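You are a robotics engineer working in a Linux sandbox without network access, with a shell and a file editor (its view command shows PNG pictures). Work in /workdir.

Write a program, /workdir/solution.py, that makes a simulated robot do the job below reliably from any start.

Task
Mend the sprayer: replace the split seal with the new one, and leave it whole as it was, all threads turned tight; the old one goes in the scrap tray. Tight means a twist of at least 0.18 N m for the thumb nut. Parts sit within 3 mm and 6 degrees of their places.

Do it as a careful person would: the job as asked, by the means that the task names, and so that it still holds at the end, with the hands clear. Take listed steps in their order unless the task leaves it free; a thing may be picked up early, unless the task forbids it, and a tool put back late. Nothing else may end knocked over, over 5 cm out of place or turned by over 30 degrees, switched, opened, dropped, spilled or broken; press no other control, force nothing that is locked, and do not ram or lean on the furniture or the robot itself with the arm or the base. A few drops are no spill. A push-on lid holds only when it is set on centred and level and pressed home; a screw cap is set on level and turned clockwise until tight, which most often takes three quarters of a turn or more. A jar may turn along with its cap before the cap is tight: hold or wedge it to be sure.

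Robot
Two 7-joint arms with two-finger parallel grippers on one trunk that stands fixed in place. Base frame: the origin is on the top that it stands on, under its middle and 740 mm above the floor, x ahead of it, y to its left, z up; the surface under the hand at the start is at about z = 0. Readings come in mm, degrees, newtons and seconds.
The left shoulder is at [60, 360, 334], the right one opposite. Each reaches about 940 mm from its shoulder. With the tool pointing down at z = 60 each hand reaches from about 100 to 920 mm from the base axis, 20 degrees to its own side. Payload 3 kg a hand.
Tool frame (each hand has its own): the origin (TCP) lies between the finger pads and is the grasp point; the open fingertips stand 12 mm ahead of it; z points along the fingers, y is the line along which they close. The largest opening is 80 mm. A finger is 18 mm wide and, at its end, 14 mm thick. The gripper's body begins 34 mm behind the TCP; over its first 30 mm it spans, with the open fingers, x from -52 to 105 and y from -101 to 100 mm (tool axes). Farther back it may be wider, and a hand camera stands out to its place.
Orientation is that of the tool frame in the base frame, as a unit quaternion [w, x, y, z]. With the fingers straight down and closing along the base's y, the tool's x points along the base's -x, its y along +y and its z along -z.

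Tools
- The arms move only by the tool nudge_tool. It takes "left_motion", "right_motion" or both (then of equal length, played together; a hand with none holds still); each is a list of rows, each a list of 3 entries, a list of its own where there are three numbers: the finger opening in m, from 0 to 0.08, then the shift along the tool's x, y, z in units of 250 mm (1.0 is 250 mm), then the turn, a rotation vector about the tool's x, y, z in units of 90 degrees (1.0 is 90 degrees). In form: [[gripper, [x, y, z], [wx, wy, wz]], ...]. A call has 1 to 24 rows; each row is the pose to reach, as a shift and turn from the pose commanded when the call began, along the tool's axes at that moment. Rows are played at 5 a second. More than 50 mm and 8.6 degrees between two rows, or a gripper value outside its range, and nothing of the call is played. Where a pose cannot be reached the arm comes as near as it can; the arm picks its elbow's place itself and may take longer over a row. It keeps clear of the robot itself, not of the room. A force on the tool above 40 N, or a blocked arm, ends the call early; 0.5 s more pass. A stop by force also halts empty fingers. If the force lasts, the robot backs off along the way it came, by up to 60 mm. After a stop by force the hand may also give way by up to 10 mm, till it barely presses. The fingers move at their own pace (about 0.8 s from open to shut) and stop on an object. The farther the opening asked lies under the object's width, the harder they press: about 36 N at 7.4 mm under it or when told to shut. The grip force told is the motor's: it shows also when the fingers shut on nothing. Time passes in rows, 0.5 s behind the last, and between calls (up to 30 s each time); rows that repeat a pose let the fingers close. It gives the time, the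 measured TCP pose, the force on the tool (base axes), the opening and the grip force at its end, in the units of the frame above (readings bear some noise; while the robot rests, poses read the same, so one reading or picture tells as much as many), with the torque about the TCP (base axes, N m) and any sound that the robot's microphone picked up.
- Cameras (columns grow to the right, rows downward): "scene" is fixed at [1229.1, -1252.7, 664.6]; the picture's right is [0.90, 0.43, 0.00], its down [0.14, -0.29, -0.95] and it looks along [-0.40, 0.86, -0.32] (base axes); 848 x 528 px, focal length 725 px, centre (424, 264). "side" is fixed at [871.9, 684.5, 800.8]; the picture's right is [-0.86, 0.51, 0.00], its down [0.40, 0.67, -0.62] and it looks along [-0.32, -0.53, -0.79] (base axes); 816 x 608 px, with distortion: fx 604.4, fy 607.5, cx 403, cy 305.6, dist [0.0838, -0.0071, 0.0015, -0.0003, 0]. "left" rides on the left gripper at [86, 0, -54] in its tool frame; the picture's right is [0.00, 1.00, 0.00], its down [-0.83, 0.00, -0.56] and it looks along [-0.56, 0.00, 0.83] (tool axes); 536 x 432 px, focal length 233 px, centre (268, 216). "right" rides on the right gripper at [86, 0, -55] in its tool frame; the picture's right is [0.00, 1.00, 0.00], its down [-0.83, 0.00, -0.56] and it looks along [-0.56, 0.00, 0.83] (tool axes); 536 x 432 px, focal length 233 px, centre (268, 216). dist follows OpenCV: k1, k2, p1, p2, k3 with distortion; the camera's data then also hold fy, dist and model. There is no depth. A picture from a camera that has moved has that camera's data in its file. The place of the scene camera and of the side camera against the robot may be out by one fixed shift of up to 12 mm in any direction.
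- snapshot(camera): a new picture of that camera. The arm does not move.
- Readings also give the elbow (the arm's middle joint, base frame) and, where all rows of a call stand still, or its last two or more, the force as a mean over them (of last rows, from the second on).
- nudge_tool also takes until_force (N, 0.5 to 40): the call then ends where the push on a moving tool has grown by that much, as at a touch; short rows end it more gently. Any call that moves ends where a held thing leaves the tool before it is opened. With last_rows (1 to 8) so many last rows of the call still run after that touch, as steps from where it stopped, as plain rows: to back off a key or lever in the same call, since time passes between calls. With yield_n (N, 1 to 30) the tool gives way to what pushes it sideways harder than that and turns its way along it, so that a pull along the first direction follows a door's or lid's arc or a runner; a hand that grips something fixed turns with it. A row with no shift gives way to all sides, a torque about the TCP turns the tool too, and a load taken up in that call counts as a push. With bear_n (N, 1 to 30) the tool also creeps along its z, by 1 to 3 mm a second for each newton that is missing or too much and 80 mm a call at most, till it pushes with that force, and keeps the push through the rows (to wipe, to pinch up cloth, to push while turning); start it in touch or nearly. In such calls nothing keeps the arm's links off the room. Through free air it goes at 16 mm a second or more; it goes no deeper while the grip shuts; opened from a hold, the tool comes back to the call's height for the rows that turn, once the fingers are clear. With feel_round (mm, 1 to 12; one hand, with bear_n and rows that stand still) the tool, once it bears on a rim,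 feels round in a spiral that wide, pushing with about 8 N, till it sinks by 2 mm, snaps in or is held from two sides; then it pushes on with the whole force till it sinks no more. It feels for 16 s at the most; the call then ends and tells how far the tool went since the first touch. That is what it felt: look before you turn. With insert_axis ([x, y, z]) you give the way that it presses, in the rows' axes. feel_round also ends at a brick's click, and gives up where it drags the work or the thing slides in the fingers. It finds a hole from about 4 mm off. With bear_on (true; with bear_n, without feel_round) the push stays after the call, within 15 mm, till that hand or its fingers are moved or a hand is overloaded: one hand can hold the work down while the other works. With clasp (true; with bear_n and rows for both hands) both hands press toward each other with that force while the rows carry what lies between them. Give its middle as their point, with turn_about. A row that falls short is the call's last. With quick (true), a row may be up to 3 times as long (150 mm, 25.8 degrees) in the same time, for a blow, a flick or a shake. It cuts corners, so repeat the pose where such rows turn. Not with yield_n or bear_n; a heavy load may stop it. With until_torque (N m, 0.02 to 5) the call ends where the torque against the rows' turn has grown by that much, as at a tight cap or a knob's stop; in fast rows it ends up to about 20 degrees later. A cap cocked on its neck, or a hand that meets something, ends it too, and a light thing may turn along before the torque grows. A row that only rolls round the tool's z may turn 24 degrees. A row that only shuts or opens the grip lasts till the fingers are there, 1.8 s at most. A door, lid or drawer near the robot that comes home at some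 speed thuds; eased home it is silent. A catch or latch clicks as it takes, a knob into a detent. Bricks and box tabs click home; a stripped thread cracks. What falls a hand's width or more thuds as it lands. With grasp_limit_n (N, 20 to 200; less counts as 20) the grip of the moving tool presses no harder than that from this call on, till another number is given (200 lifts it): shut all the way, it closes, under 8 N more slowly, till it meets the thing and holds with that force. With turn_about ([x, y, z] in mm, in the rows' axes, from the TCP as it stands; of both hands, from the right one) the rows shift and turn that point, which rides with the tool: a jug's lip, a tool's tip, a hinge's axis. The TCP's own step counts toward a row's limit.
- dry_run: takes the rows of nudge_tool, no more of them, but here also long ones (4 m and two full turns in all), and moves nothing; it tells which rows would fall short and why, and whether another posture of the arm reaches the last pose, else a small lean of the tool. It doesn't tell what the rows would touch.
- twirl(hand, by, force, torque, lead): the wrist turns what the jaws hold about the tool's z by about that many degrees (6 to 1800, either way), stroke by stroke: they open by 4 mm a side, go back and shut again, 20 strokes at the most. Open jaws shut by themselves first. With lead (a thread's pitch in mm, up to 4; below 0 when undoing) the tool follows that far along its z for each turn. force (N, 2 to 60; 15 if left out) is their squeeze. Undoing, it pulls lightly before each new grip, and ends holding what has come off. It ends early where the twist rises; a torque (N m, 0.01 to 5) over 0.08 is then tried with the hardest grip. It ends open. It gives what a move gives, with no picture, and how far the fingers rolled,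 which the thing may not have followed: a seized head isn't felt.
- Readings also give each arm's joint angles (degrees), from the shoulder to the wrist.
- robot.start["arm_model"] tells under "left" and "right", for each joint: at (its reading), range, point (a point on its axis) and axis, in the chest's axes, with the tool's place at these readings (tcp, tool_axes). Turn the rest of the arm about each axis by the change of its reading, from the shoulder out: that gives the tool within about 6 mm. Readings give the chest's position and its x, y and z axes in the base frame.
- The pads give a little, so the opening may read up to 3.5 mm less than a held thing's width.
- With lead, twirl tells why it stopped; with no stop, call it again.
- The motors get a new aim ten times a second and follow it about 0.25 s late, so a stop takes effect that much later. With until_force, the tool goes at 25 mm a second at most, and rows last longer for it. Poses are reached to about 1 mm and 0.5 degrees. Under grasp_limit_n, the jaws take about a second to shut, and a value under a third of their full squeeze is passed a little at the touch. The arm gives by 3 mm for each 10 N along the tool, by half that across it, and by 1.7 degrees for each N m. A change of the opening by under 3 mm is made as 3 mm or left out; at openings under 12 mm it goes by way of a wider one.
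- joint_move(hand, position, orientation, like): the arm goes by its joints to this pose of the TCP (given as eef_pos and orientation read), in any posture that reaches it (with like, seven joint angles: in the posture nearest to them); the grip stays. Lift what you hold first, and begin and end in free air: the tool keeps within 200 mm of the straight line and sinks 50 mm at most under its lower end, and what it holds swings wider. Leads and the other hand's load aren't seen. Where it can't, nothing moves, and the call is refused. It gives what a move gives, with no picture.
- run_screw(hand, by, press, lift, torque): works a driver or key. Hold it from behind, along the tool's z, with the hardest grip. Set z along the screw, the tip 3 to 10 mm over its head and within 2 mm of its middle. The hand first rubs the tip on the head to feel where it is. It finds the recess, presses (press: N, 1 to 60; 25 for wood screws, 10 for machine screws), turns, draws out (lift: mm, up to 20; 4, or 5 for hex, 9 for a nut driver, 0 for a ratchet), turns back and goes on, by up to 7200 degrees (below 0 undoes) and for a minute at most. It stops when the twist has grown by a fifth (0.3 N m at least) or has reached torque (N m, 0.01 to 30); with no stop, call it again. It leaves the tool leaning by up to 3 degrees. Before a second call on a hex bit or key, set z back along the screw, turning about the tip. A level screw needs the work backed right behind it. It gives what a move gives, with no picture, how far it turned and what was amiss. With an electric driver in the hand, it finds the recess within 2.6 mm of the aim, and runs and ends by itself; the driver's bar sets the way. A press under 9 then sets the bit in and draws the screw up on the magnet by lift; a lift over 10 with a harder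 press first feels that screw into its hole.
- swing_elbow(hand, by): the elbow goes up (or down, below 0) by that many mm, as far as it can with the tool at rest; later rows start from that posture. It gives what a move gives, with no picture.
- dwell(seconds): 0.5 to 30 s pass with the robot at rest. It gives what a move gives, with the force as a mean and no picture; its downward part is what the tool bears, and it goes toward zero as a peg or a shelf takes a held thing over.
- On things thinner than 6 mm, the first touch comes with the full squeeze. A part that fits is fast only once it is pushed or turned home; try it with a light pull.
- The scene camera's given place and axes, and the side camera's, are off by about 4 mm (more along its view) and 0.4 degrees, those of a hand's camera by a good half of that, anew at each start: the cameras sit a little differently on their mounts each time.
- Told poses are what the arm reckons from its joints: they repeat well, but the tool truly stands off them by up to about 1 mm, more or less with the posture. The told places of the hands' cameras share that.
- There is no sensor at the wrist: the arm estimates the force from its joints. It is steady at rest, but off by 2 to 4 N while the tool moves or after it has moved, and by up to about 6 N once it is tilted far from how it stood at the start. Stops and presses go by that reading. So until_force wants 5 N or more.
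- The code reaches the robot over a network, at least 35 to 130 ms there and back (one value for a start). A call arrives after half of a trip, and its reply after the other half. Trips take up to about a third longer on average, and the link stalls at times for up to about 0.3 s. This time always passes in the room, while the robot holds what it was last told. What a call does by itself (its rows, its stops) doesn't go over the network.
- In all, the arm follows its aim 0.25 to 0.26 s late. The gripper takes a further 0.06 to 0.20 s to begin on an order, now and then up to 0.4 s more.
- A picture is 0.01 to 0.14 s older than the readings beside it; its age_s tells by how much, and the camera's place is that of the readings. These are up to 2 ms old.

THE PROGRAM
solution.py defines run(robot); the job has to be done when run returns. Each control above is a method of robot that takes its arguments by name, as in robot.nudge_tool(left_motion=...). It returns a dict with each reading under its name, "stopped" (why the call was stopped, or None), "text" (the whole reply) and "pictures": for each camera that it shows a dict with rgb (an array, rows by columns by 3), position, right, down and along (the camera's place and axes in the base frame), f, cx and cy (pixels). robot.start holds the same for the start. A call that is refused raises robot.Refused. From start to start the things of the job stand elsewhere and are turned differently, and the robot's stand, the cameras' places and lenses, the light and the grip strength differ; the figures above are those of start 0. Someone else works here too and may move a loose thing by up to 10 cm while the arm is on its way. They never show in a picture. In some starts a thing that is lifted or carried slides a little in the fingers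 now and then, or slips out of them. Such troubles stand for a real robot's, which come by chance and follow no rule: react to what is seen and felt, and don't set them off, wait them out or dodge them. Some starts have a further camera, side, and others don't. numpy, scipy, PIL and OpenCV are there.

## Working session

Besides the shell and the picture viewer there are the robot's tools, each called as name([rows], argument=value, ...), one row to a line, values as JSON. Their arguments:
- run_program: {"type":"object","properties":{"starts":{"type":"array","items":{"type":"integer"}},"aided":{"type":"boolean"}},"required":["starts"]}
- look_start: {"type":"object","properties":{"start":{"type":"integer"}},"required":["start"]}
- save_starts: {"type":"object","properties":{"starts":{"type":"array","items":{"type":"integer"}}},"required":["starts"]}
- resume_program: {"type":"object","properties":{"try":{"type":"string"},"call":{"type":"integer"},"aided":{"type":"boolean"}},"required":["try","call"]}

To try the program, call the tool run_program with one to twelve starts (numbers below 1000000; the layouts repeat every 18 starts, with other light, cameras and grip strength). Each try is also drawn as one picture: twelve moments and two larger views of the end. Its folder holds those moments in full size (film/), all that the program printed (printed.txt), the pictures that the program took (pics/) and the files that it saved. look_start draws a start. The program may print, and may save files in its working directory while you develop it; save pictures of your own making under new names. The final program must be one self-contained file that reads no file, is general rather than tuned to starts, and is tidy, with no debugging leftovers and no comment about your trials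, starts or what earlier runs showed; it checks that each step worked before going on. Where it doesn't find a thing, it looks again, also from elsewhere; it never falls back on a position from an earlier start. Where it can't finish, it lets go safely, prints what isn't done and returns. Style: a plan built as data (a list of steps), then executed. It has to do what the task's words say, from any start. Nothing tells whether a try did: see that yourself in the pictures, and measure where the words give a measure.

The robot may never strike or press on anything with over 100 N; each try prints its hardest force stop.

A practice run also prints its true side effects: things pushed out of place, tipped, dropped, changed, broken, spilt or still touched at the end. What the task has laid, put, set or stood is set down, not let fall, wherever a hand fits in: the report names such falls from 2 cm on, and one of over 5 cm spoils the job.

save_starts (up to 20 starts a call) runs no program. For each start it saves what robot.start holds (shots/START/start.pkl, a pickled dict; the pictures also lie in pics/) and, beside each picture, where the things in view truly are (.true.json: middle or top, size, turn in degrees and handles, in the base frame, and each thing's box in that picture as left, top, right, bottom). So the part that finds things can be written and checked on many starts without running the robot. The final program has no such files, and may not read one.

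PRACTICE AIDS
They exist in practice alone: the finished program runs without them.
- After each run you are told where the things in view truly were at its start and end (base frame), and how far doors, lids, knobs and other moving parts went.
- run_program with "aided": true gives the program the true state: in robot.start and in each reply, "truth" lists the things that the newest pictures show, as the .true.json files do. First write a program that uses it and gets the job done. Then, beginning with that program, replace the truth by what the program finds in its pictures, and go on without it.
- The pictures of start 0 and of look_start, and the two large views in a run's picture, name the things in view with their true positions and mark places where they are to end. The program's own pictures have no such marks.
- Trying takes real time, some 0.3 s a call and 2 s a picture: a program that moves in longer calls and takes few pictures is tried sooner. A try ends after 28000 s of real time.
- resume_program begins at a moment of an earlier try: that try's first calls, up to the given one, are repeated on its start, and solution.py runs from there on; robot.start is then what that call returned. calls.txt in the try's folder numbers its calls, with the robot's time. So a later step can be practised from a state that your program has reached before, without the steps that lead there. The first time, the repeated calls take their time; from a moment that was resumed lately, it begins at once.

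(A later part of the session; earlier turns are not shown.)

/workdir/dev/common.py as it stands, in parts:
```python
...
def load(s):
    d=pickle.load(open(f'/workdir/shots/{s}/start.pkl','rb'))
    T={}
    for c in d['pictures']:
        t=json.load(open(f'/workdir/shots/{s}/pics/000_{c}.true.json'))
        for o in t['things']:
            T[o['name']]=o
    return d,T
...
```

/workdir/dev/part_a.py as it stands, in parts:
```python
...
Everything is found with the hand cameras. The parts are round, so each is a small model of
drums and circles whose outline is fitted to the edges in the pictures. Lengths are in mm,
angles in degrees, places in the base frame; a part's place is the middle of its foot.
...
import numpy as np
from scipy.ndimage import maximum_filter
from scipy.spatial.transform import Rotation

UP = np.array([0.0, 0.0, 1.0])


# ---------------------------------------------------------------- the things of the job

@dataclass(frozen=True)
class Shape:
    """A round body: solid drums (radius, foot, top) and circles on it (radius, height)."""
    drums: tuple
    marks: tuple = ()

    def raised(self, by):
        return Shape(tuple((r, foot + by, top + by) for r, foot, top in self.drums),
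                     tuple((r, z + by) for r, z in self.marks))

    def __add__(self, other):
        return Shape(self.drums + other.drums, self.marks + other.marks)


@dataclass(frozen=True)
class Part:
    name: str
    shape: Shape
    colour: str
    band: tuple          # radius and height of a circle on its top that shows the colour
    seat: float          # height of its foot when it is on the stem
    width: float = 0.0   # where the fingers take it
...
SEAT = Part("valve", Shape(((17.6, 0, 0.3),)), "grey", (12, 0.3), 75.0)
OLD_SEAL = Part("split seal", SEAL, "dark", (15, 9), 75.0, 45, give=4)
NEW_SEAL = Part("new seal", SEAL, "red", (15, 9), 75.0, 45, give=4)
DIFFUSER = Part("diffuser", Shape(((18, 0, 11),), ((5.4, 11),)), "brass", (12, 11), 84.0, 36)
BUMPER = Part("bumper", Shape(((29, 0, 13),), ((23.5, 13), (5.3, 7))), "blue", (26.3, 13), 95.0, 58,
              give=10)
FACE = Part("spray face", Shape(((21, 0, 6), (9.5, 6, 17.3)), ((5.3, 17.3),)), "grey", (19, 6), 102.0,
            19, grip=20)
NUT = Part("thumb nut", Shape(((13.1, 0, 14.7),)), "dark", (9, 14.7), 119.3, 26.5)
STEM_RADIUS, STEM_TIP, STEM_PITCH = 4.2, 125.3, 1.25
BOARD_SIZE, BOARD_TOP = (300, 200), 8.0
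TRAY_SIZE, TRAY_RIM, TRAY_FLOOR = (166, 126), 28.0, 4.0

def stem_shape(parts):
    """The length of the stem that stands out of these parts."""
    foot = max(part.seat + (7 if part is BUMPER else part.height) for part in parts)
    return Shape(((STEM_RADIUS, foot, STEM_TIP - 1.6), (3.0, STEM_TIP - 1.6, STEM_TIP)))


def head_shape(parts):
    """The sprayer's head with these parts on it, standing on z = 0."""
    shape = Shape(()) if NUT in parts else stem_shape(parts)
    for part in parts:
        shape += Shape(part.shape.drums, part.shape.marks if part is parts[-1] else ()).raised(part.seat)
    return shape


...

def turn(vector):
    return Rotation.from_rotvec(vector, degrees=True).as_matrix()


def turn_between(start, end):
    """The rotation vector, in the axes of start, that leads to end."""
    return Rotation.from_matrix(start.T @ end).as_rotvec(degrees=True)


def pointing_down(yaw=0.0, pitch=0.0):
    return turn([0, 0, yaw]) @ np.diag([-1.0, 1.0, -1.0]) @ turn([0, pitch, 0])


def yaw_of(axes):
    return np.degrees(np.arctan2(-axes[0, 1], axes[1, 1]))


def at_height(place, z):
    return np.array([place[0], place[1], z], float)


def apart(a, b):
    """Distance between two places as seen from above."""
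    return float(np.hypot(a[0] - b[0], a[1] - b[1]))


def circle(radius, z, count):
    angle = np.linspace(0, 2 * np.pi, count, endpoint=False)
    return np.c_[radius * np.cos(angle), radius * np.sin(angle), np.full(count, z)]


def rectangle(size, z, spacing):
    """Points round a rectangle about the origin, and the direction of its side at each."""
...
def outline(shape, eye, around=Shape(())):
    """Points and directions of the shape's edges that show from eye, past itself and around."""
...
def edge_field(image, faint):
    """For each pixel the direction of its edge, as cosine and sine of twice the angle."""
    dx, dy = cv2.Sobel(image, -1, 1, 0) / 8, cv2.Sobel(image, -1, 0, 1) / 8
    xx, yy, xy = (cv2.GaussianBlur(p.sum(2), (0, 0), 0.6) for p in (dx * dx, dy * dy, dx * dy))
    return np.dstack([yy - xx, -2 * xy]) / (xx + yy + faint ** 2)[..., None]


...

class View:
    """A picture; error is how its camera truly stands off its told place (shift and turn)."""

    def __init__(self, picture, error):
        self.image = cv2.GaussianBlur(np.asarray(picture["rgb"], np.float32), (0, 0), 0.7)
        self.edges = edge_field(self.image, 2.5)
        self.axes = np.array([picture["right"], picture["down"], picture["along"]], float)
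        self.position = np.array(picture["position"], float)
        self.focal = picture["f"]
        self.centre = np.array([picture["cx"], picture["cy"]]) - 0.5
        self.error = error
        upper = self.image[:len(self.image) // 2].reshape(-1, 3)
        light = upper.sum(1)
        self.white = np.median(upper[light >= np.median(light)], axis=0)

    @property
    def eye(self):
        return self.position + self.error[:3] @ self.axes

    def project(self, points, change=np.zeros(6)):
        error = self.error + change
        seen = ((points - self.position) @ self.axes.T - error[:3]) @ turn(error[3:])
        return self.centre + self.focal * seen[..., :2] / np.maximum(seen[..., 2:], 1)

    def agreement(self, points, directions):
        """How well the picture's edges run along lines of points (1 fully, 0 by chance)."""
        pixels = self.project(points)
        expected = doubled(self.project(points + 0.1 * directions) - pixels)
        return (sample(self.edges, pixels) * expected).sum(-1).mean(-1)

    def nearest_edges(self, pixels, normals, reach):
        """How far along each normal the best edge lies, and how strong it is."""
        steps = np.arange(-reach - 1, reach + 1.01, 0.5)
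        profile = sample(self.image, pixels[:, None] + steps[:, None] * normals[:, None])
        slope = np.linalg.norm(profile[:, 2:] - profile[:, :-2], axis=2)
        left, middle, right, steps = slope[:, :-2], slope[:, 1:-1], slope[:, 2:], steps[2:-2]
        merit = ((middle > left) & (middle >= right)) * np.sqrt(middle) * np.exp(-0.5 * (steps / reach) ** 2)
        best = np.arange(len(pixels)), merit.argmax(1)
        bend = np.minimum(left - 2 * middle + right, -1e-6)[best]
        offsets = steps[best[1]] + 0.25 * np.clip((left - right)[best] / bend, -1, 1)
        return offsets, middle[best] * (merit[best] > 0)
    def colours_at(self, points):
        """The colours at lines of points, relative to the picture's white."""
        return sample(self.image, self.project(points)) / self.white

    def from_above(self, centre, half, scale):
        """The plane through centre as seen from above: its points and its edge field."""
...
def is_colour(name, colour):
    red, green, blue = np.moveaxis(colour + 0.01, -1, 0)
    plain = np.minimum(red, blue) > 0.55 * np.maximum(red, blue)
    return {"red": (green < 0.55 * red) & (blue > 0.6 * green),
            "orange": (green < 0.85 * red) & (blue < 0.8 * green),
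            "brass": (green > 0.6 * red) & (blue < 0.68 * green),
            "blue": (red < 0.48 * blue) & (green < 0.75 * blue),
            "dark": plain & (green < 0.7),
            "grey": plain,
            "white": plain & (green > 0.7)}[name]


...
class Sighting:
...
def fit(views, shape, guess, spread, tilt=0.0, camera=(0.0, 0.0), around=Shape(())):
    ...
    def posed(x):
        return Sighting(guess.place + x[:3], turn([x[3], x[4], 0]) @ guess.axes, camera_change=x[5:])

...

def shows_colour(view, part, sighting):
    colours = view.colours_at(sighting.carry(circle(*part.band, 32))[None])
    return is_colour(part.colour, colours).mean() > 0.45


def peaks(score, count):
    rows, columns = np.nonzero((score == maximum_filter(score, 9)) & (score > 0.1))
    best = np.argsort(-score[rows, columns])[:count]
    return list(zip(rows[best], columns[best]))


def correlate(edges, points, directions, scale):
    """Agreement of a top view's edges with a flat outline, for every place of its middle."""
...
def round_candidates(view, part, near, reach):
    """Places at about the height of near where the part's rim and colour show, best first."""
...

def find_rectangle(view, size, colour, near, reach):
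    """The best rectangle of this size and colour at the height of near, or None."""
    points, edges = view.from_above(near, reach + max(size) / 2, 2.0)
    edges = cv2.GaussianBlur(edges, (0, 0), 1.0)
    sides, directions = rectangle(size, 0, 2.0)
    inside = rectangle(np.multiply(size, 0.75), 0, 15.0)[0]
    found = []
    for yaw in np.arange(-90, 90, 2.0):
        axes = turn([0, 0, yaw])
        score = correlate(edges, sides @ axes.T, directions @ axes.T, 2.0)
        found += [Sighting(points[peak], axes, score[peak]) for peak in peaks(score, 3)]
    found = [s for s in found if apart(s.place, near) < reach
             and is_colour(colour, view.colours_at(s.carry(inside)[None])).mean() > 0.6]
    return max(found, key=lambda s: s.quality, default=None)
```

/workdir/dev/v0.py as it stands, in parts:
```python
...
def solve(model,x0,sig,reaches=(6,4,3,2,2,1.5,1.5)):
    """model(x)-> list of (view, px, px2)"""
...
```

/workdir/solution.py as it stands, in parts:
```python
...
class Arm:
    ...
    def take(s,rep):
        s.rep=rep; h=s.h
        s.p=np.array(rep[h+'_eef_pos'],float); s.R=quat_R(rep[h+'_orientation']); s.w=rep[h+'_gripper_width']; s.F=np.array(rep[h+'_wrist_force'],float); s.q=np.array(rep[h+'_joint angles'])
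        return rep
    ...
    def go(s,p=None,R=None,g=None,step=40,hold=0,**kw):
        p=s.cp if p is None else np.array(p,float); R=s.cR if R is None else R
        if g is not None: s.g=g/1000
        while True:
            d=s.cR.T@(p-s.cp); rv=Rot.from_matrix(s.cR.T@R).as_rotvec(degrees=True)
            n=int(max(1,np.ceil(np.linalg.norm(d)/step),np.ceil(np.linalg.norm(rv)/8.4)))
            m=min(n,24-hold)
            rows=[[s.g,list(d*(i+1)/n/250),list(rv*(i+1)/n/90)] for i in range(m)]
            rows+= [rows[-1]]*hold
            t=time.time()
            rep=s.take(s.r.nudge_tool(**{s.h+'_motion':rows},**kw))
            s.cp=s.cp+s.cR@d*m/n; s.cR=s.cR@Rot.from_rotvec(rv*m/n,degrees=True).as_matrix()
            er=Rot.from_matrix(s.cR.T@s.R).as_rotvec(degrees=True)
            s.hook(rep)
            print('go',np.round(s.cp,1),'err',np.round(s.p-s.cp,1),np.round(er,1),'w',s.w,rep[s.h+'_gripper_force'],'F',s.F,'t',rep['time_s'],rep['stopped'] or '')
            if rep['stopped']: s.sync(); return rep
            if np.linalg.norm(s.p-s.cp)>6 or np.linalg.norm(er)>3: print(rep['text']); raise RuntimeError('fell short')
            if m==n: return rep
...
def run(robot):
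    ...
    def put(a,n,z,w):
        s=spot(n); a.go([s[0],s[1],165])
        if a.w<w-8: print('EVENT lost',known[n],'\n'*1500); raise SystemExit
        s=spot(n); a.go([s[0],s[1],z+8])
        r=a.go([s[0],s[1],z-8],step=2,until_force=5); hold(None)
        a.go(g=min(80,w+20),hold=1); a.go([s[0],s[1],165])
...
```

View /workdir/out/m.png

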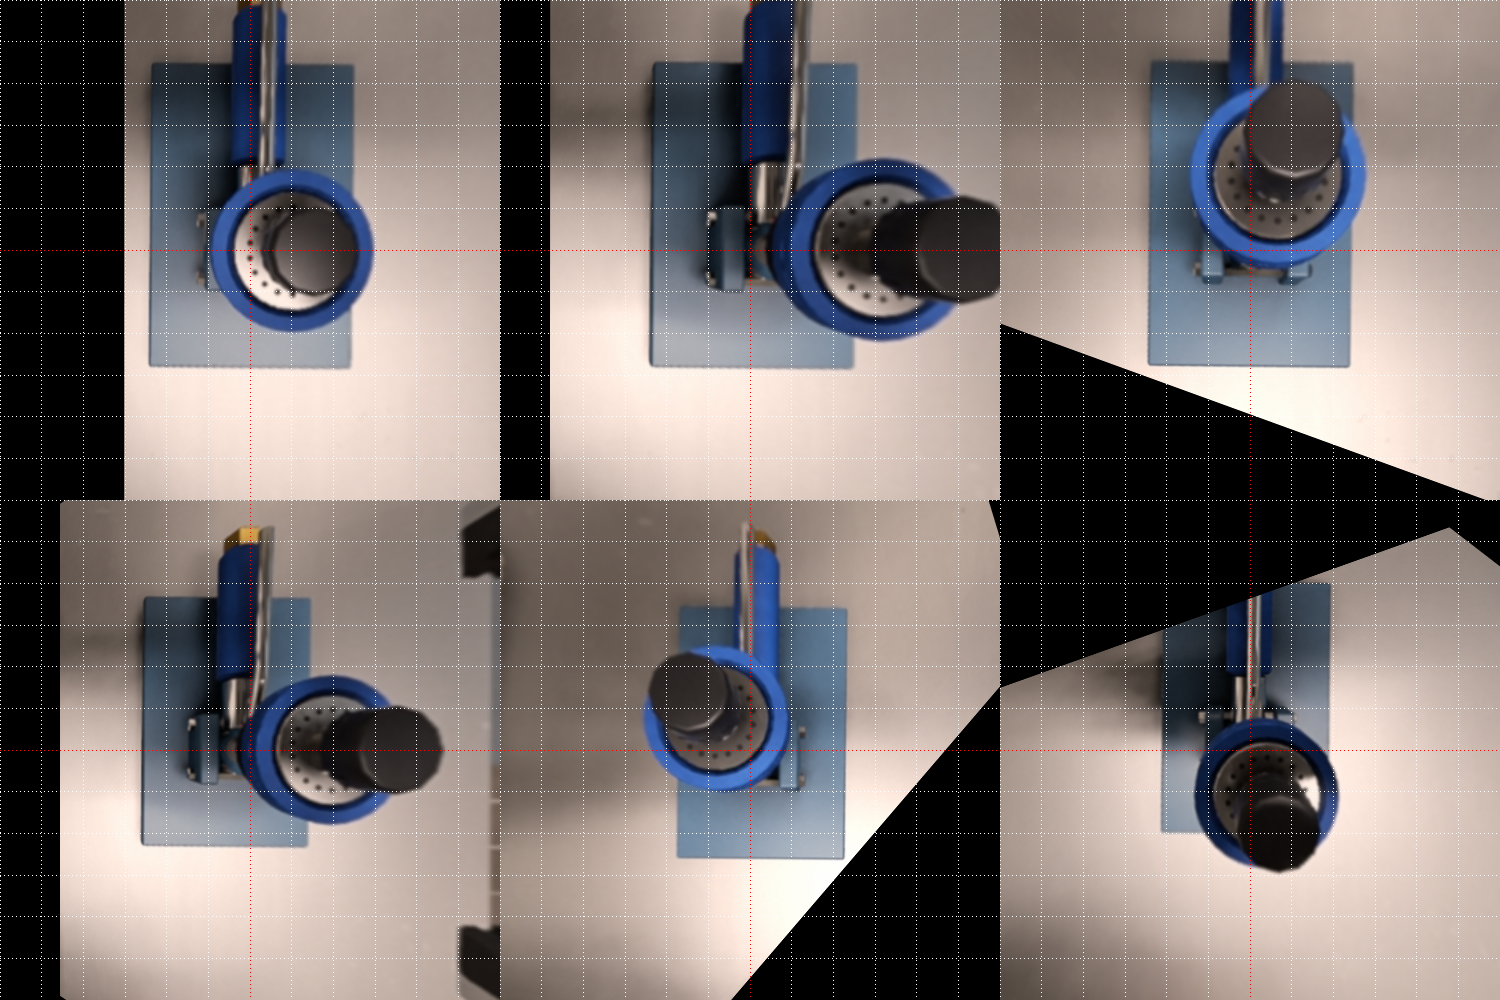

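```bash
cd /workdir && python - <<'E'
import re
s=open('dev/part_a.py').read()
s=s.replace("from scipy.ndimage import maximum_filter\n","from scipy.ndimage import maximum_filter\nfrom scipy.optimize import least_squares\n")
s=s.replace("BOARD_SIZE, BOARD_TOP = (300, 200), 8.0\n","PLATE_SIZE, PLATE_TOP = (180, 120), 8.0\nBOARD_SIZE, BOARD_TOP = (300, 200), 8.0\n")
a=s.index("class View:"); b=s.index("    def agreement(self")
s=s[:a]+'''class View:
    """A picture from a hand's camera, with the hand as it stood."""

    def __init__(self, picture, tool, opening, error):
        self.image = cv2.GaussianBlur(np.asarray(picture["rgb"], np.float32), (0, 0), 0.7)
        self.edges = edge_field(self.image, 2.5)
        self.axes = np.array([picture["right"], picture["down"], picture["along"]], float)
        self.position = np.array(picture["position"], float)
        self.focal = picture["f"]
        self.centre = np.array([picture["cx"], picture["cy"]]) - 0.5
        self.tool, self.opening = tool, opening
        self.error = error  # how the camera truly stands off its told place: shift and turn
        upper = self.image[:len(self.image) // 2].reshape(-1, 3)
        light = upper.sum(1)
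        self.white = np.median(upper[light >= np.median(light)], axis=0)

    @property
    def eye(self):
        return self.position + self.error[:3] @ self.axes

    def project(self, points, error=None):
        error = self.error if error is None else error
        seen = ((points - self.position) @ self.axes.T - error[:3]) @ turn(error[3:])
        return self.centre + self.focal * seen[..., :2] / np.maximum(seen[..., 2:], 1)

    def behind_fingers(self, points):
        local = self.tool.own(points)
        local[:, 1] = np.abs(local[:, 1])
        finger = np.array([[-10, self.opening / 2 - 0.8, -40], [10, self.opening / 2 + 16, 13]])
        crossings = (finger[:, None] - local) / (self.tool.own(self.eye) - local + 1e-9)
        return np.maximum(crossings.min(0).max(1), 0) < crossings.max(0).min(1)

'''+s[b:]
a=s.index("@dataclass\nclass Sighting"); b=s.index("def shows_colour")
s=s[:a]+'''def fit(views, shape, guess, spread, tilt=0.0, around=Shape(())):
    """Lay the shape's outline on the edges in all views; the guess may be out by spread and tilt."""
    outlines = []
    for view in views:
        points, directions = outline(shape, guess.own(view.eye), around)
        shown = ~view.behind_fingers(guess.carry(points))
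        if shown.sum() < 12:
            return Pose(guess.place, guess.axes)
        outlines.append((points[shown], directions[shown]))

    def posed(x):
        return Pose(guess.place + x[:3], turn([x[3], x[4], 0]) @ guess.axes)

    def pixels_at(x, step=0.0):
        pose = posed(x)
        return [view.project(pose.carry(points + step * directions))
                for view, (points, directions) in zip(views, outlines)]

    def agreement(pose, shifts):
        return np.mean([view.agreement(pose.carry(points) + shifts[:, None], directions @ pose.axes.T)
                        for view, (points, directions) in zip(views, outlines)], axis=0)

    ranges = [np.linspace(-1.5 * s, 1.5 * s, 1 + 2 * min(7, round(1.5 * s + 0.5))) if s else [0] for s in spread]
    shifts = np.stack(np.meshgrid(*ranges), -1).reshape(-1, 3)
    remoteness = ((shifts / np.maximum(spread, 0.1)) ** 2).sum(1)
    x = np.r_[shifts[np.argmax(agreement(guess, shifts) - 0.01 * remoteness)], 0, 0]
    sigma = np.r_[spread, tilt, tilt]
    free = np.flatnonzero(sigma)
    for reach in (6, 5, 4, 3, 2, 2, 1.5) if tilt else (3, 2, 2, 1.5):
        pixels, normals, found = pixels_at(x), [], []
        for view, here, ahead in zip(views, pixels, pixels_at(x, 0.1)):
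            along = (ahead - here) / (np.linalg.norm(ahead - here, axis=1, keepdims=True) + 1e-9)
            normals.append(along[:, ::-1] * [1, -1])
            found.append(view.nearest_edges(here, normals[-1], reach))
        pixels, normals, (offsets, strengths) = np.vstack(pixels), np.vstack(normals), np.hstack(found)
        slopes = np.array([((np.vstack(pixels_at(x + 0.01 * np.eye(5)[k])) - pixels) * normals).sum(1) / 0.01
                           for k in free]).T
        step = np.zeros(len(free))
        for _ in range(4):
            misses = (offsets - slopes @ step) / (0.3 * reach)
            weights = strengths ** 2 / (strengths ** 2 + 80) / (1 + misses ** 2) ** 2
            step = np.linalg.solve(slopes.T @ (weights[:, None] * slopes) + np.diag(sigma[free] ** -2.0),
                                   slopes.T @ (weights * offsets) - x[free] / sigma[free] ** 2)
        x[free] += step
    result = posed(x)
    result.quality = float(agreement(result, np.zeros((1, 3)))[0])
    return result


def best_of(sightings, least=GOOD):
    """The clearest of the sightings, or None if even that is too faint."""
    return max((s for s in sightings if s.quality >= least), key=lambda s: s.quality, default=None)


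def camera_error(views, sightings):
    """The error of the camera that makes all views agree on where the sprayer's head stands."""
    rim = circle(BUMPER.radius, BUMPER.seat + BUMPER.height, 8)
    seen = [view.project(sighting.carry(rim)) for view, sighting in zip(views, sightings)]

    def misses(x):
        pixels = [view.project(rim + at_height(x, 0), x[2:]) - s for view, s in zip(views, seen)]
        return np.r_[np.ravel(pixels), x[2:5] / 2.5, x[5:] / 0.25]

    return least_squares(misses, np.r_[sightings[0].place[:2], np.zeros(6)]).x[2:]


'''+s[b:]
s=s.replace("Sighting(","Pose(")
s=s.replace('''def turn(vector):''','''@dataclass
class Pose:
    """Where a thing is; for a sighting also how well the pictures bear it out."""
    place: np.ndarray
    axes: np.ndarray = field(default_factory=lambda: np.eye(3))
    quality: float = 0.0

    def carry(self, points):
        """Points of the thing's own frame in the base frame."""
        return self.place + points @ self.axes.T

    def own(self, points):
        """Points of the base frame in the thing's own frame."""
        return (points - self.place) @ np.linalg.inv(self.axes).T

    @property
    def tilt(self):
        return np.degrees(np.arctan2(np.hypot(*self.axes[:2, 2]), self.axes[2, 2]))


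def turn(vector):''')
s=s.replace('''UP = np.array([0.0, 0.0, 1.0])
''','''UP = np.array([0.0, 0.0, 1.0])
GOOD, FAINT = 0.52, 0.38  # qualities of a sighting: enough to find a thing, and to confirm one
''')
s=s.replace('''            "dark": plain''','''            "bluish": red < 0.85 * blue,
            "dark": plain''')
a=s.index("def find_rectangle")
s=s[:a]+'''def find_rectangle(view, size, colour, near, reach):
    """The clearest rectangle of this size and colour at the height of near, or None."""
    points, edges = view.from_above(near, reach + max(size) / 2, 2.0)
    edges = cv2.resize(cv2.GaussianBlur(edges, (0, 0), 1.2), None, fx=0.5, fy=0.5, interpolation=cv2.INTER_NEAREST)
    points = points[::2, ::2]
    sides, directions = rectangle(size, 0, 4.0)
    inside = rectangle(np.multiply(size, 0.75), 0, 15.0)[0]
    found = []
    for yaw in np.arange(-90, 90, 2.0):
        axes = turn([0, 0, yaw])
        score = correlate(edges, sides @ axes.T, directions @ axes.T, 4.0)
        found += [Pose(points[peak], axes, score[peak]) for peak in peaks(score, 3)]
    return best_of((s for s in found if apart(s.place, near) < reach
                    and is_colour(colour, view.colours_at(s.carry(inside)[None])).mean() > 0.6), FAINT)
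'''
open('dev/part_a.py','w').write(s)
E
cat > dev/part_b.py <<'E'


# ---------------------------------------------------------------- an arm

class Mishap(Exception):
    """A step went wrong in a way that looking and trying again may mend."""


class Arm:
    """One arm with its hand pointing down; its yaw is counted through, as the wrist winds."""

    def __init__(self, robot, side):
        self.robot, self.side = robot, side
        self.outward = 1 if side == "left" else -1
        self.camera_error = np.zeros(6)
        self.calibrated = False
        self.part = None  # what it holds
        self.load = None  # and that part's pose in the tool's frame
        self.pitch = 0.0
        self.read(robot.start)
        self.aim = self.tool
        self.opening = min(self.width, 80.0)

    def read(self, reply):
        quaternion = np.roll(reply[self.side + "_orientation"], -1)
        self.tool = Pose(np.array(reply[self.side + "_eef_pos"], float), Rotation.from_quat(quaternion).as_matrix())
        self.width = reply[self.side + "_gripper_width"]
        wound = self.outward * reply[self.side + "_joint angles"][6] + 30
        self.yaw = wound + (yaw_of(self.tool.axes) - wound + 180) % 360 - 180

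    def call(self, control, **arguments):
        """Run a control of the robot; returns why it was stopped, if it was."""
        try:
            reply = getattr(self.robot, control)(**arguments)
        except self.robot.Refused as refusal:
            raise Mishap(f"the robot refused: {refusal}") from refusal
        self.read(reply)
        stopped = reply["stopped"] or ""
        if stopped or control != "nudge_tool":
            self.aim = self.tool
        if self.part and ("left the tool" in stopped or not self.grips(self.part)):
            raise Mishap(f"the {self.part.name} slipped out of the fingers")
        return stopped

    def grips(self, part):
        return part.width - part.give - 3 < self.width < part.width + 3

    def move(self, place=None, yaw=None, pitch=None, opening=None, pace=40.0, rest=0, **options):
        """Go straight to a pose. With until_force, returns False if a touch ended the move."""
        if opening is not None:
            self.opening = min(opening, 80.0)
        start = np.r_[self.aim.place, self.yaw, self.pitch]
        goal = np.r_[self.aim.place if place is None else place,
                     self.yaw if yaw is None else yaw, self.pitch if pitch is None else pitch]
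        count = int(max(np.linalg.norm((goal - start)[:3]) / pace, np.linalg.norm((goal - start)[3:]) / 7.5)) + 1
        path = list(np.linspace(start, goal, count + 1)[1:]) + [goal] * rest
        for first in range(0, len(path), 22):
            poses = [Pose(p[:3], pointing_down(*p[3:])) for p in path[first:first + 22]]
            rows = [[self.opening / 1000, (self.aim.own(p.place) / 250).tolist(),
                     (turn_between(self.aim.axes, p.axes) / 90).tolist()] for p in poses]
            before, self.aim, self.pitch = self.aim, poses[-1], path[first:first + 22][-1][4]
            try:
                stopped = self.call("nudge_tool", **{self.side + "_motion": rows}, **options)
            except Mishap:
                self.aim = self.tool
                raise
            if stopped and "until_force" in options:
                return False
            shift, twist = self.tool.place - self.aim.place, turn_between(self.aim.axes, self.tool.axes)
            if stopped or np.linalg.norm(shift) > 6 or np.linalg.norm(twist) > 4:
                self.aim = self.tool
                raise Mishap(f"the {self.side} hand did not get where it was sent")
            # The arm follows its aim with a little stick and slip; the readings keep the aim from drifting.
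            self.aim = Pose(self.aim.place + 0.35 * shift, self.aim.axes @ turn(0.35 * twist))
        return True

    def rise(self, z, **options):
        """Back out along the fingers to this height at least."""
        if self.aim.place[2] < z - 2:
            back = pointing_down(self.yaw, self.pitch)[:, 2]
            self.move(self.aim.place + back * (z - self.aim.place[2]) / back[2], **options)

    def look(self):
        picture = self.robot.snapshot(camera=self.side)["pictures"][self.side]
        return View(picture, self.tool, self.width, self.camera_error)

    def hold(self, part, seen):
        """Take note of the part as held, lying midway between the fingers."""
        offset = self.tool.own(seen.place) * [1, 0, 1]
        self.part, self.load = part, Pose(offset, self.tool.axes.T @ seen.axes)

    def check_load(self, view):
        """See how the held part lies in the fingers, as it may have slid or turned there."""
        part, across = self.part, self.tool.axes[:, 1]
        squash = 1 - min(1, (self.width + 0.7) / part.width) if part.give else 0
        squashed = (np.eye(3) - squash * np.outer(across, across)) @ self.tool.axes @ self.load.axes
        expected = Pose(self.tool.carry(self.load.place), squashed)
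        level = fit([view], part.shape, expected, (1.5, 1.5, 0))
        slid = fit([view], part.shape, expected, (2.5, 2.5, 3))
        turned = fit([view], part.shape, slid, (2, 2, 2), tilt=8)
        seen = slid if abs(slid.place[2] - level.place[2]) > 1.3 and slid.quality > level.quality else level
        if turned.quality > seen.quality + 0.05:
            seen = turned
        if seen.quality < FAINT:
            return False
        self.load = Pose(self.tool.own(seen.place), self.tool.axes.T @ seen.axes @ np.linalg.inv(squashed)
                         @ self.tool.axes @ self.load.axes)
        return True

    def bring(self, foot, **options):
        """Move so that the held part's foot comes to this place."""
        axes = pointing_down(options.get("yaw", self.yaw), self.pitch)
        return self.move(foot - axes @ self.load.place, **options)

    @property
    def held(self):
        """The held part's pose in the base frame."""
        return Pose(self.tool.carry(self.load.place), self.tool.axes @ self.load.axes)

    def release(self):
        part, self.part = self.part, None
        self.move(opening=part.width + PLAY, rest=1)


# ---------------------------------------------------------------- the job

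TRAVEL = 165.0   # height of the TCP at which a hand and its load clear the sprayer
SURVEY = 330.0   # height of the TCP for an overview, and out of the way
LOWEST = 92.5    # height of the TCP over the stem at which the palm just clears its tip
PLAY = 18.0      # how much wider than a part the fingers open for it
TIGHT = 0.26     # N m on the thumb nut; 0.18 are asked for
STROKE = 150.0   # turn of the wrist on the thumb nut between two grips
TOUCH = 6.0      # N

LOOKOUTS = {"right": [(470, -20), (470, -300), (400, -160), (560, -160), (470, 170), (470, -450)],
            "left": [(470, 330), (470, 480), (400, 400), (560, 400), (470, 180)]}
CALIBRATION_VIEWS = [(70, 0, 0), (35, 75, 0), (35, -75, 0), (0, 0, 0), (20, 0, 60), (20, 0, 120)]
PARKING = [(-15, 48), (-15, -48), (75, -48), (75, 48), (105, 0), (30, 0), (-105, 62), (-105, -62)]
SEARCH = [(0, 0), (0, -130), (0, 130), (-100, 0), (100, 0), (-100, -200), (-100, 200), (100, -200), (100, 200),
          (0, -300), (0, 300)]
FEELERS = [(0, 0), (1.3, 0), (-1.3, 0), (0, 1.3), (0, -1.3), (2, 2), (-2, -2), (2, -2), (-2, 2)]


def clearance(points, tool, opening):
    """The least distance of the points from the hand, as it comes in along its fingers."""
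    local = tool.own(points)
    local[:, 1] = np.abs(local[:, 1])
    boxes = np.array([[[-9, opening / 2, -1e3], [9, opening / 2 + 15, 12]],
                      [[-16, 0, -1e3], [16, opening / 2 + 40, -10]],
                      [[-52, 0, -1e3], [105, 101, -34]]])
    outside = np.maximum(boxes[:, :1] - local, local - boxes[:, 1:])
    return (np.linalg.norm(np.maximum(outside, 0), axis=2) + np.minimum(outside.max(2), 0)).min()


def slab(pose, size, spacing=8.0):
    """Points all over a rectangle."""
    x, y = np.meshgrid(*(np.linspace(-s / 2, s / 2, int(s / spacing) + 1) for s in size))
    return pose.carry(np.c_[x.ravel(), y.ravel(), np.zeros(x.size)])


class Job:
    """What is known of the table, and the steps of the plan."""

    def __init__(self, robot):
        self.right, self.left = Arm(robot, "right"), Arm(robot, "left")
        self.head = [SEAT, OLD_SEAL, DIFFUSER, BUMPER, FACE, NUT]  # what is on the stem
        self.loose = {}    # the other parts, each with its pose as last known
        self.stem = None   # where the stem's axis meets the table
        self.valve = None  # axes of the valve, x along its handle
        self.board = self.tray = None
        self.blocked = []  # places on the board where something was in the way

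    # -- getting about

    def other(self, arm):
        return self.left if arm is self.right else self.right

    def stand_by(self, arm):
        place = np.array([470, 480 * arm.outward, SURVEY])
        if np.linalg.norm(arm.aim.place - place) > 20:
            arm.rise(TRAVEL)
            arm.move(place, yaw=0, pitch=0)

    def travel(self, arm, place, yaw=0.0, pitch=0.0, **options):
        self.stand_by(self.other(arm))
        arm.rise(TRAVEL)
        arm.move(place, yaw, pitch, **options)

    def lookouts(self, arm):
        """Overviews of the arm's side of the table, one after the other."""
        for spot in LOOKOUTS[arm.side]:
            self.travel(arm, at_height(spot, SURVEY))
            yield arm.look()

    def view_of(self, arm, place, back=25.0, aside=0.0, yaw=0.0):
        """A picture from the travelling height, with the camera drawn back towards the place."""
        self.travel(arm, at_height(place, TRAVEL) + turn([0, 0, yaw]) @ [back, aside, 0], yaw, rest=1)
        return arm.look()

    def beside_valve(self):
        """A waypoint that keeps a carried part from over the valve's handle."""
        across = self.valve[:, 1] * -np.sign(self.valve[0, 1])
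        return at_height(self.stem + 95 * across, TRAVEL)

    # -- finding things

    def find_sprayer(self):
        for view in self.lookouts(self.right):
            if self.spot_head(view, view.eye + [140, 0, 0], 330):
                return self.calibrate(self.right)
        raise Mishap("the sprayer is not to be seen")

    def spot_head(self, view, near, reach):
        """Search the picture for the sprayer's head as it should now be."""
        key = max(self.head, key=lambda part: part.radius)
        found = round_candidates(view, key, at_height(near, key.seat), reach)
        head = best_of(fit([view], head_shape(self.head), Pose(at_height(s.place, 0)), (2, 2, 0)) for s in found)
        plate = head and find_rectangle(view, PLATE_SIZE, "bluish", at_height(head.place, PLATE_TOP), 35)
        if plate:
            self.stem = head.place
            self.valve = plate.axes @ turn([0, 0, 180 * (plate.own(head.place)[0] > 0)])
        return bool(plate)

    def calibrate(self, arm):
        """Learn how the hand's camera sits on its mount, from the head seen from several sides."""
        self.find_stem(arm)
        views = [self.view_of(arm, self.stem, *spot) for spot in CALIBRATION_VIEWS]
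        for spread in ((4, 4, 2), (1, 1, 1)):
            seen = [fit([view], head_shape(self.head), Pose(self.stem), spread) for view in views]
            clear = [k for k, s in enumerate(seen) if s.quality > FAINT]
            if len(clear) < len(views) - 1:
                raise Mishap("the sprayer's head did not show from all sides")
            arm.camera_error[:] = camera_error([views[k] for k in clear], [seen[k] for k in clear])
            self.stem = fit(views, head_shape(self.head), Pose(self.stem), (3, 3, 0)).place

    def find_stem(self, arm, yaw=0.0):
        """Look closely at the stem, following the valve if it has moved; returns the picture."""
        for back in (25, 50, 5, 70):
            view = self.view_of(arm, self.stem, back, yaw=yaw)
            head = fit([view], head_shape(self.head), Pose(self.stem), (3, 3, 0))
            if head.quality > GOOD - 0.05:
                if NUT not in self.head:
                    head = fit([view], stem_shape(self.head), head, (0.4, 0.4, 0))
                self.stem = head.place
                return view
            self.spot_head(view, self.stem, 140)
        raise Mishap("the sprayer's head does not look as it should")

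    def find_board(self):
        for view in self.lookouts(self.right):
            seal = self.spot_part(view, NEW_SEAL, view.eye + [140, 0, 0], 330)
            board = seal and find_rectangle(view, BOARD_SIZE, "white", at_height(seal.place, BOARD_TOP), 220)
            if board and abs(board.place[1] - view.eye[1]) < 200:
                self.loose[NEW_SEAL], self.board = seal, board
                self.blocked.append(seal.place)
                return
        raise Mishap("the board with the new seal is not to be seen")

    def find_tray(self):
        for view in self.lookouts(self.left):
            self.tray = find_rectangle(view, TRAY_SIZE, "orange", at_height(view.eye + [140, 0, 0], TRAY_RIM), 260)
            if self.tray:
                return
        raise Mishap("the scrap tray is not to be seen")

    def spot_part(self, view, part, near, reach):
        """Search the picture for the part lying about."""
        found = [fit([view], part.shape, s, (2, 2, 4)) for s in round_candidates(view, part, at_height(near, 8), reach)]
        found += [fit([view], part.shape, s, (2, 2, 2), tilt=10) for s in found if s.quality < 0.7]
        return best_of(s for s in found if shows_colour(view, part, s))

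    def find_loose(self, arm, part):
        """The part's pose on the table and the picture of it; searches round its last place."""
        last = self.loose[part].place
        for shift in SEARCH:
            spot = np.clip(last[:2] + shift, (380, -560), (700, 560))
            if spot[1] * arm.outward > -200:
                view = self.view_of(arm, spot)
                seen = self.spot_part(view, part, at_height(spot, 0), 190)
                if seen:
                    self.loose[part] = seen
                    return seen, view
        raise Mishap(f"the {part.name} is not to be seen")

    def seen_on_stem(self, views, part):
        """The part's pose if it is anywhere on the stem, else None."""
        under = [p for p in self.head if p is not part]
        stem = Shape(()) if part is NUT else stem_shape(under + [part])
        found = [fit(views, part.shape, Pose(at_height(self.stem, z)), (1, 1, 2.5), around=stem)
                 for z in np.arange(part.seat, STEM_TIP + 3, 6)]
        return best_of(s for s in found if shows_colour(views[0], part, s) and apart(s.place, self.stem) < 4)

    # -- taking parts

    def fetch(self, arm, part):
        """Get the part into the hand, from wherever it is."""
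        if arm.part:
            return
        if part not in self.head and apart(self.loose[part].place, self.stem) < 45:
            views = [self.view_of(arm, self.stem, back) for back in (60, 10)]
            seen = self.seen_on_stem(views, part)
            if seen:
                return self.take_off_stem(arm, part, seen, views)
        if part in self.head:
            view = self.find_stem(arm)
            return self.take_off_stem(arm, part, Pose(at_height(self.stem, part.seat)), [view])
        self.pick_up(arm, part)

    def take_off_stem(self, arm, part, seen, views):
        grip = max(part.grip, LOWEST - seen.place[2])
        seen = self.reach_round(arm, part, seen, views, grip, 0.0, 0.0)
        if part is NUT:
            self.unscrew(arm)
            seen = Pose(arm.tool.place - grip * UP)
        self.close_on(arm, part, seen)
        self.head = [p for p in self.head if p is not part]
        arm.bring(at_height(arm.held.place, STEM_TIP + 6), pace=6)
        arm.rise(TRAVEL)

    def pick_up(self, arm, part):
        seen, view = self.find_loose(arm, part)
        yaw, pitch = self.choose_grasp(arm, part, seen)
        seen = self.reach_round(arm, part, seen, [view], part.grip + abs(pitch) / 8, yaw, pitch)
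        self.close_on(arm, part, seen)
        arm.rise(arm.aim.place[2] + 35, pace=15)

    def choose_grasp(self, arm, part, seen):
        """The yaw and pitch of the hand that keep it clear of everything near the part."""
        valve = Pose(self.stem, self.valve)
        top = self.head[-1].seat + self.head[-1].height
        points = [valve.carry(circle(max(p.radius for p in self.head), top, 16)),
                  valve.carry(circle(5, STEM_TIP, 4)),
                  slab(Pose(valve.carry(42 * UP), self.valve), (52, 76)),
                  slab(Pose(valve.carry(np.array([75, 0, 62])), self.valve), (130, 30)),
                  slab(Pose(valve.carry(np.array([20, 0, PLATE_TOP])), self.valve), PLATE_SIZE),
                  slab(self.board, BOARD_SIZE)]
        points += [pose.carry(circle(p.radius, p.height, 16)) for p, pose in self.loose.items() if p is not part]
        points += [place + circle(8, 0, 6) for place in self.blocked]
        if self.tray:
            points.append(self.tray.carry(rectangle(TRAY_SIZE, 0, 6.0)[0]))
        points = np.vstack(points)
        points = points[points[:, 2] > seen.place[2] + 4]

        def merit(grasp):
            tool = Pose(seen.place + part.grip * UP, pointing_down(*grasp))
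            room = min(clearance(points, tool, part.width + PLAY), 8)
            askew = abs(tool.axes[:, 1] @ seen.axes[:, 2])
            return room - 15 * askew * (seen.tilt > 6) - abs(grasp[0]) / 60 - abs(grasp[1]) / 5

        yaws = range(-45, 226, 15) if arm is self.right else range(-135, 121, 15)
        return max(((yaw, pitch) for yaw in yaws for pitch in (0, -15)), key=merit)

    def reach_round(self, arm, part, seen, views, grip, yaw, pitch):
        """Bring the open fingers round the part, checking on the way that it is still there."""
        on_stem = apart(seen.place, self.stem) < 5
        stem = stem_shape([part]) if on_stem and part is not NUT else Shape(())
        back = -pointing_down(yaw, pitch)[:, 2]

        def tcp(distance):
            return seen.place + grip * UP + distance * back

        def confirm(views, spread, tilt):
            again = fit(views, part.shape, seen, spread, tilt, stem)
            latest = fit(views[-1:], part.shape, again, (0.3, 0.3, 0), around=stem)
            if latest.quality < FAINT or not shows_colour(views[-1], part, latest):
                raise Mishap(f"the {part.name} is no longer where it was")
            return again

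        self.travel(arm, tcp(max(0, TRAVEL - seen.place[2] - grip) / back[2]), yaw, pitch, opening=part.width + PLAY)
        if not on_stem:
            arm.move(tcp(32), rest=1)
            views = views + [arm.look()]
            seen = confirm(views, (3, 3, 5), 6)
            if seen.tilt < 4:
                seen = Pose(seen.place)
        arm.move(tcp(part.height + 20 - grip), pace=20)
        if not arm.move(tcp(0), pace=4, rest=1, until_force=TOUCH) and arm.tool.place[2] > tcp(2.5)[2]:
            raise Mishap(f"something is in the way of the fingers at the {part.name}")
        near = confirm([arm.look()], (2, 2, 0), 0)
        if apart(near.place, seen.place) > 2.5:
            seen = near
            arm.move(at_height(tcp(0), arm.aim.place[2]), pace=4)
        return near

    def unscrew(self, arm):
        for _ in range(4):
            if "come off" in arm.call("twirl", hand=arm.side, by=-900, force=20, lead=-STEM_PITCH):
                arm.opening = 0
                return
        arm.opening = NUT.width + PLAY
        raise Mishap("the thumb nut does not come off")

    def close_on(self, arm, part, seen):
        arm.move(opening=part.width - 7.5 if part.give else 0, rest=2, grasp_limit_n=22 if part.give else 32)
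        if not arm.grips(part):
            arm.move(opening=part.width + PLAY, rest=1)
            raise Mishap(f"the fingers missed the {part.name}")
        self.loose.pop(part, None)
        arm.hold(part, seen)

    # -- putting parts

    def set_down(self, arm, place):
        """Lower the held part onto the surface at this place until it bears, and let go."""
        part = arm.part
        if apart(arm.aim.place, self.stem) < 70 and arm is self.right:
            arm.move(self.beside_valve(), yaw=0)
            arm.bring(place + 40 * UP)
        else:
            self.travel(arm, at_height(place, TRAVEL), 0.0, arm.pitch)
            arm.bring(place + 40 * UP)
        arm.check_load(arm.look())
        lowest = part.radius * np.sin(np.radians(arm.held.tilt))
        clear = arm.bring(place + (lowest + 7) * UP, pace=5, until_force=TOUCH)
        if not clear or arm.bring(place - 11 * UP, pace=2, until_force=TOUCH):
            self.blocked.append(place + 20 * UP)
            raise Mishap(f"there is no room for the {part.name} where it was to lie")
        self.loose[part] = Pose(place)
        arm.release()
        arm.rise(TRAVEL)
        seen = self.spot_part(arm.look(), part, place, 60)
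        self.loose[part] = seen or self.loose[part]
        return seen

    def park(self, arm):
        taken = [pose.place for pose in self.loose.values()] + self.blocked
        spots = [self.board.carry(at_height(spot, 0)) for spot in PARKING]
        room = [min(80, *(apart(spot, place) for place in taken)) for spot in spots]
        self.set_down(arm, spots[int(np.argmax(room))])

    def lay_aside(self, part):
        self.fetch(self.right, part)
        self.park(self.right)

    def follow_tray(self):
        """Stand over the tray, wherever it is now; returns the picture."""
        for _ in range(3):
            view = self.view_of(self.left, self.tray.place, 10)
            last, self.tray = self.tray, find_rectangle(view, TRAY_SIZE, "orange", self.tray.place, 130)
            if self.tray is None:
                self.tray = last
                self.find_tray()
            elif apart(last.place, self.tray.place) < 30:
                return view
        raise Mishap("the scrap tray does not stay in view")

    def scrap(self, part):
        arm = self.left
        self.fetch(arm, part)
        self.follow_tray()
        self.set_down(arm, at_height(self.tray.place, TRAY_FLOOR))
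        seen = self.spot_part(self.follow_tray(), part, self.tray.place, 100)
        if not seen or np.any(np.abs(self.tray.own(seen.place)[:2]) > np.divide(TRAY_SIZE, 2) - 15):
            raise Mishap(f"the {part.name} does not lie in the tray")

    def bring_over_stem(self, arm, part, yaw):
        """Hold the part level over the stem's tip, its hole in line with the stem."""
        self.fetch(arm, part)
        if apart(arm.aim.place, self.stem) > 150 and not arm.pitch:
            arm.move(self.beside_valve(), yaw=yaw)
        seen = not arm.pitch and arm.check_load(self.find_stem(arm, yaw))
        if not seen or arm.held.tilt > 4 or abs(arm.load.place[0]) > 7 or arm.load.place[2] > part.grip + 5:
            self.park(arm)
            raise Mishap(f"the {part.name} did not lie well in the fingers")
        arm.bring(at_height(self.stem, STEM_TIP + 14))
        arm.bring(at_height(self.stem, STEM_TIP + 5), pace=5)

    def put_on(self, part):
        arm = self.right
        self.bring_over_stem(arm, part, 0.0)
        for shift in FEELERS:
            axis = self.stem + at_height(shift, 0)
            arm.bring(at_height(axis, STEM_TIP + 3), pace=5)
            arm.bring(at_height(axis, STEM_TIP - 9), pace=1.5, until_force=9)
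            if arm.held.place[2] < STEM_TIP - 5:
                break
            arm.bring(at_height(arm.held.place, STEM_TIP + 3), pace=5)
        else:
            raise Mishap(f"the {part.name} does not go onto the stem")
        seat = max(part.seat + 0.5, LOWEST + 0.5 - arm.load.place[2])
        arm.bring(at_height(self.stem, seat), pace=3, until_force=10)
        self.leave_on_stem(arm, part)

    def leave_on_stem(self, arm, part):
        """Let go of the part and see that it sits in its place."""
        self.loose[part] = Pose(self.stem)
        if arm.part:
            arm.release()
        views = [self.view_of(arm, self.stem, back, yaw=arm.yaw) for back in (0, 60)]
        seen = self.seen_on_stem(views, part)
        if not seen or abs(seen.place[2] - part.seat) > 1.8:
            raise Mishap(f"the {part.name} does not sit in its place")
        self.head.append(part)
        del self.loose[part]

    def screw_on(self, part):
        arm = self.right
        self.bring_over_stem(arm, part, 180.0)
        arm.bring(at_height(self.stem, STEM_TIP + 2), pace=3)
        arm.call("nudge_tool", right_motion=[[0, [0, 0, 0], [0, 0, 0]]] * 3, bear_n=7, feel_round=3)
        arm.aim = arm.tool
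        arm.part, self.loose[part], stops = None, Pose(self.stem), 0
        for _ in range(18):
            stopped = arm.call("twirl", hand=arm.side, by=STROKE, force=20, lead=STEM_PITCH, torque=TIGHT)
            stops = stops + 1 if "rose to the torque" in stopped else 0
            arm.move(opening=part.width + PLAY)
            if stops == 2:
                return self.leave_on_stem(arm, part)
            arm.move(at_height(self.stem, max(arm.aim.place[2], part.seat + part.grip)), yaw=180)
        raise Mishap("the thumb nut does not come tight")

    # -- between and after the steps

    def recover(self):
        """After a mishap: note what was lost, and draw the hands back."""
        for arm in (self.right, self.left):
            if arm.part and not arm.grips(arm.part):
                self.loose[arm.part] = Pose(at_height(arm.tool.place, 0))
                arm.release()
            arm.rise(TRAVEL, pace=15)

    def withdraw(self):
        for arm in (self.right, self.left):
            if arm.part:
                self.park(arm)
            self.stand_by(arm)


# ---------------------------------------------------------------- the plan

PLAN = [
    ("find the sprayer", Job.find_sprayer),
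    ("find the board and the new seal", Job.find_board),
    ("find the scrap tray", Job.find_tray),
    ("ready the left hand's camera", lambda job: job.calibrate(job.left)),
    ("unscrew the thumb nut", Job.lay_aside, NUT),
    ("take off the spray face", Job.lay_aside, FACE),
    ("take off the bumper", Job.lay_aside, BUMPER),
    ("take off the diffuser", Job.lay_aside, DIFFUSER),
    ("put the split seal in the scrap tray", Job.scrap, OLD_SEAL),
    ("put on the new seal", Job.put_on, NEW_SEAL),
    ("put on the diffuser", Job.put_on, DIFFUSER),
    ("put on the bumper", Job.put_on, BUMPER),
    ("put on the spray face", Job.put_on, FACE),
    ("screw the thumb nut tight", Job.screw_on, NUT),
]
ATTEMPTS = 6


def attempt(job, title, action, *arguments):
    """Do one step, trying again after a mishap; returns whether it was done."""
    for count in range(ATTEMPTS):
        try:
            if count:
                job.recover()
            action(job, *arguments)
            return True
        except Mishap as mishap:
            print(f"{title}: {mishap}")
    return False


def run(robot):
    job = Job(robot)
    left_to_do = list(PLAN)
    while left_to_do and attempt(job, *left_to_do[0]):
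        left_to_do.pop(0)
    attempt(job, "take the hands away", Job.withdraw)
    if left_to_do:
        print("Not done: " + "; ".join(step[0] for step in left_to_do) + ".")
    else:
        print("Done: the sprayer has its new seal, the thumb nut is tight, the old seal is in the tray.")
E
cat > dev/debug.py <<'E'


# ================= development only =================
np.set_printoptions(suppress=True, linewidth=200, precision=1)
import builtins, sys as _sys
_log = open('log.txt', 'w')
def _say(*a):
    builtins.print(*a, file=_log, flush=True)
def print(*a):
    builtins.print(*a); _say('##', *a)
_call = Arm.call
def _call2(self, control, **kw):
    aim = self.aim
    rob = self.robot
    class Spy:
        Refused = rob.Refused
        def __getattr__(s, name):
            def f(**k):
                r = getattr(rob, name)(**k); h = self.side
                _say(f"{r['time_s']:6.1f} {h[0]} {name[:5]} aim {aim.place} err {np.array(r[h+'_eef_pos'])-aim.place} w {r[h+'_gripper_width']} F {np.array(r[h+'_wrist_force'])} Mz {r[h+'_moment'][2]} q {np.array(r[h+'_joint angles'])[[0,2,6]]} {r.get('fingers rolled','')} {(r['stopped'] or '')[-90:]}")
                return r
            return f
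    self.robot = Spy()
    try: return _call(self, control, **kw)
    finally: self.robot = rob
Arm.call = _call2
_fit = fit
def fit(views, shape, guess, spread, tilt=0.0, around=Shape(())):
    r = _fit(views, shape, guess, spread, tilt, around)
    f = _sys._getframe(1)
    while f.f_code.co_name.startswith('<'): f = f.f_back
    _say(f"      fit {f.f_code.co_name} n{len(views)} r{shape.drums[0][0]} {guess.place} -> {r.place} tilt {r.tilt:.1f} q {r.quality:.2f}")
    return r
_fr = find_rectangle
def find_rectangle(view, size, colour, near, reach):
    r = _fr(view, size, colour, near, reach)
    _say('      rect', colour, r and (r.place, round(yaw_of(r.axes)), round(float(r.quality), 2)))
    return r
_ce = camera_error
def camera_error(v, s):
    r = _ce(v, s); _say('      camera', np.round(r, 2).tolist()); return r
_look = Arm.look
import pickle as _pickle
_n = [0]
def _look2(self):
    v = _look(self); _n[0] += 1
    _say(f"      look {_n[0]} {self.side} tcp {self.tool.place.tolist()} yaw {self.yaw:.2f} pitch {self.pitch} w {self.width} err {np.round(self.camera_error,3).tolist()}")
    return v
Arm.look = _look2
_attempt = attempt
def attempt(job, title, *a):
    _say('=====', title)
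    return _attempt(job, title, *a)
E
cat > dev/build.sh <<'E'
#!/bin/sh
cd /workdir
cat dev/part_a.py dev/part_b.py > solution.py
for f in "$@"; do cat dev/$f.py >> solution.py; done
python -m py_compile solution.py && wc -l solution.py
E
chmod +x dev/build.sh; dev/build.sh debug; python -m pyflakes solution.py 2>&1 | head
```

```text
1008 solution.py
python3.13: No module named pyflakes
```

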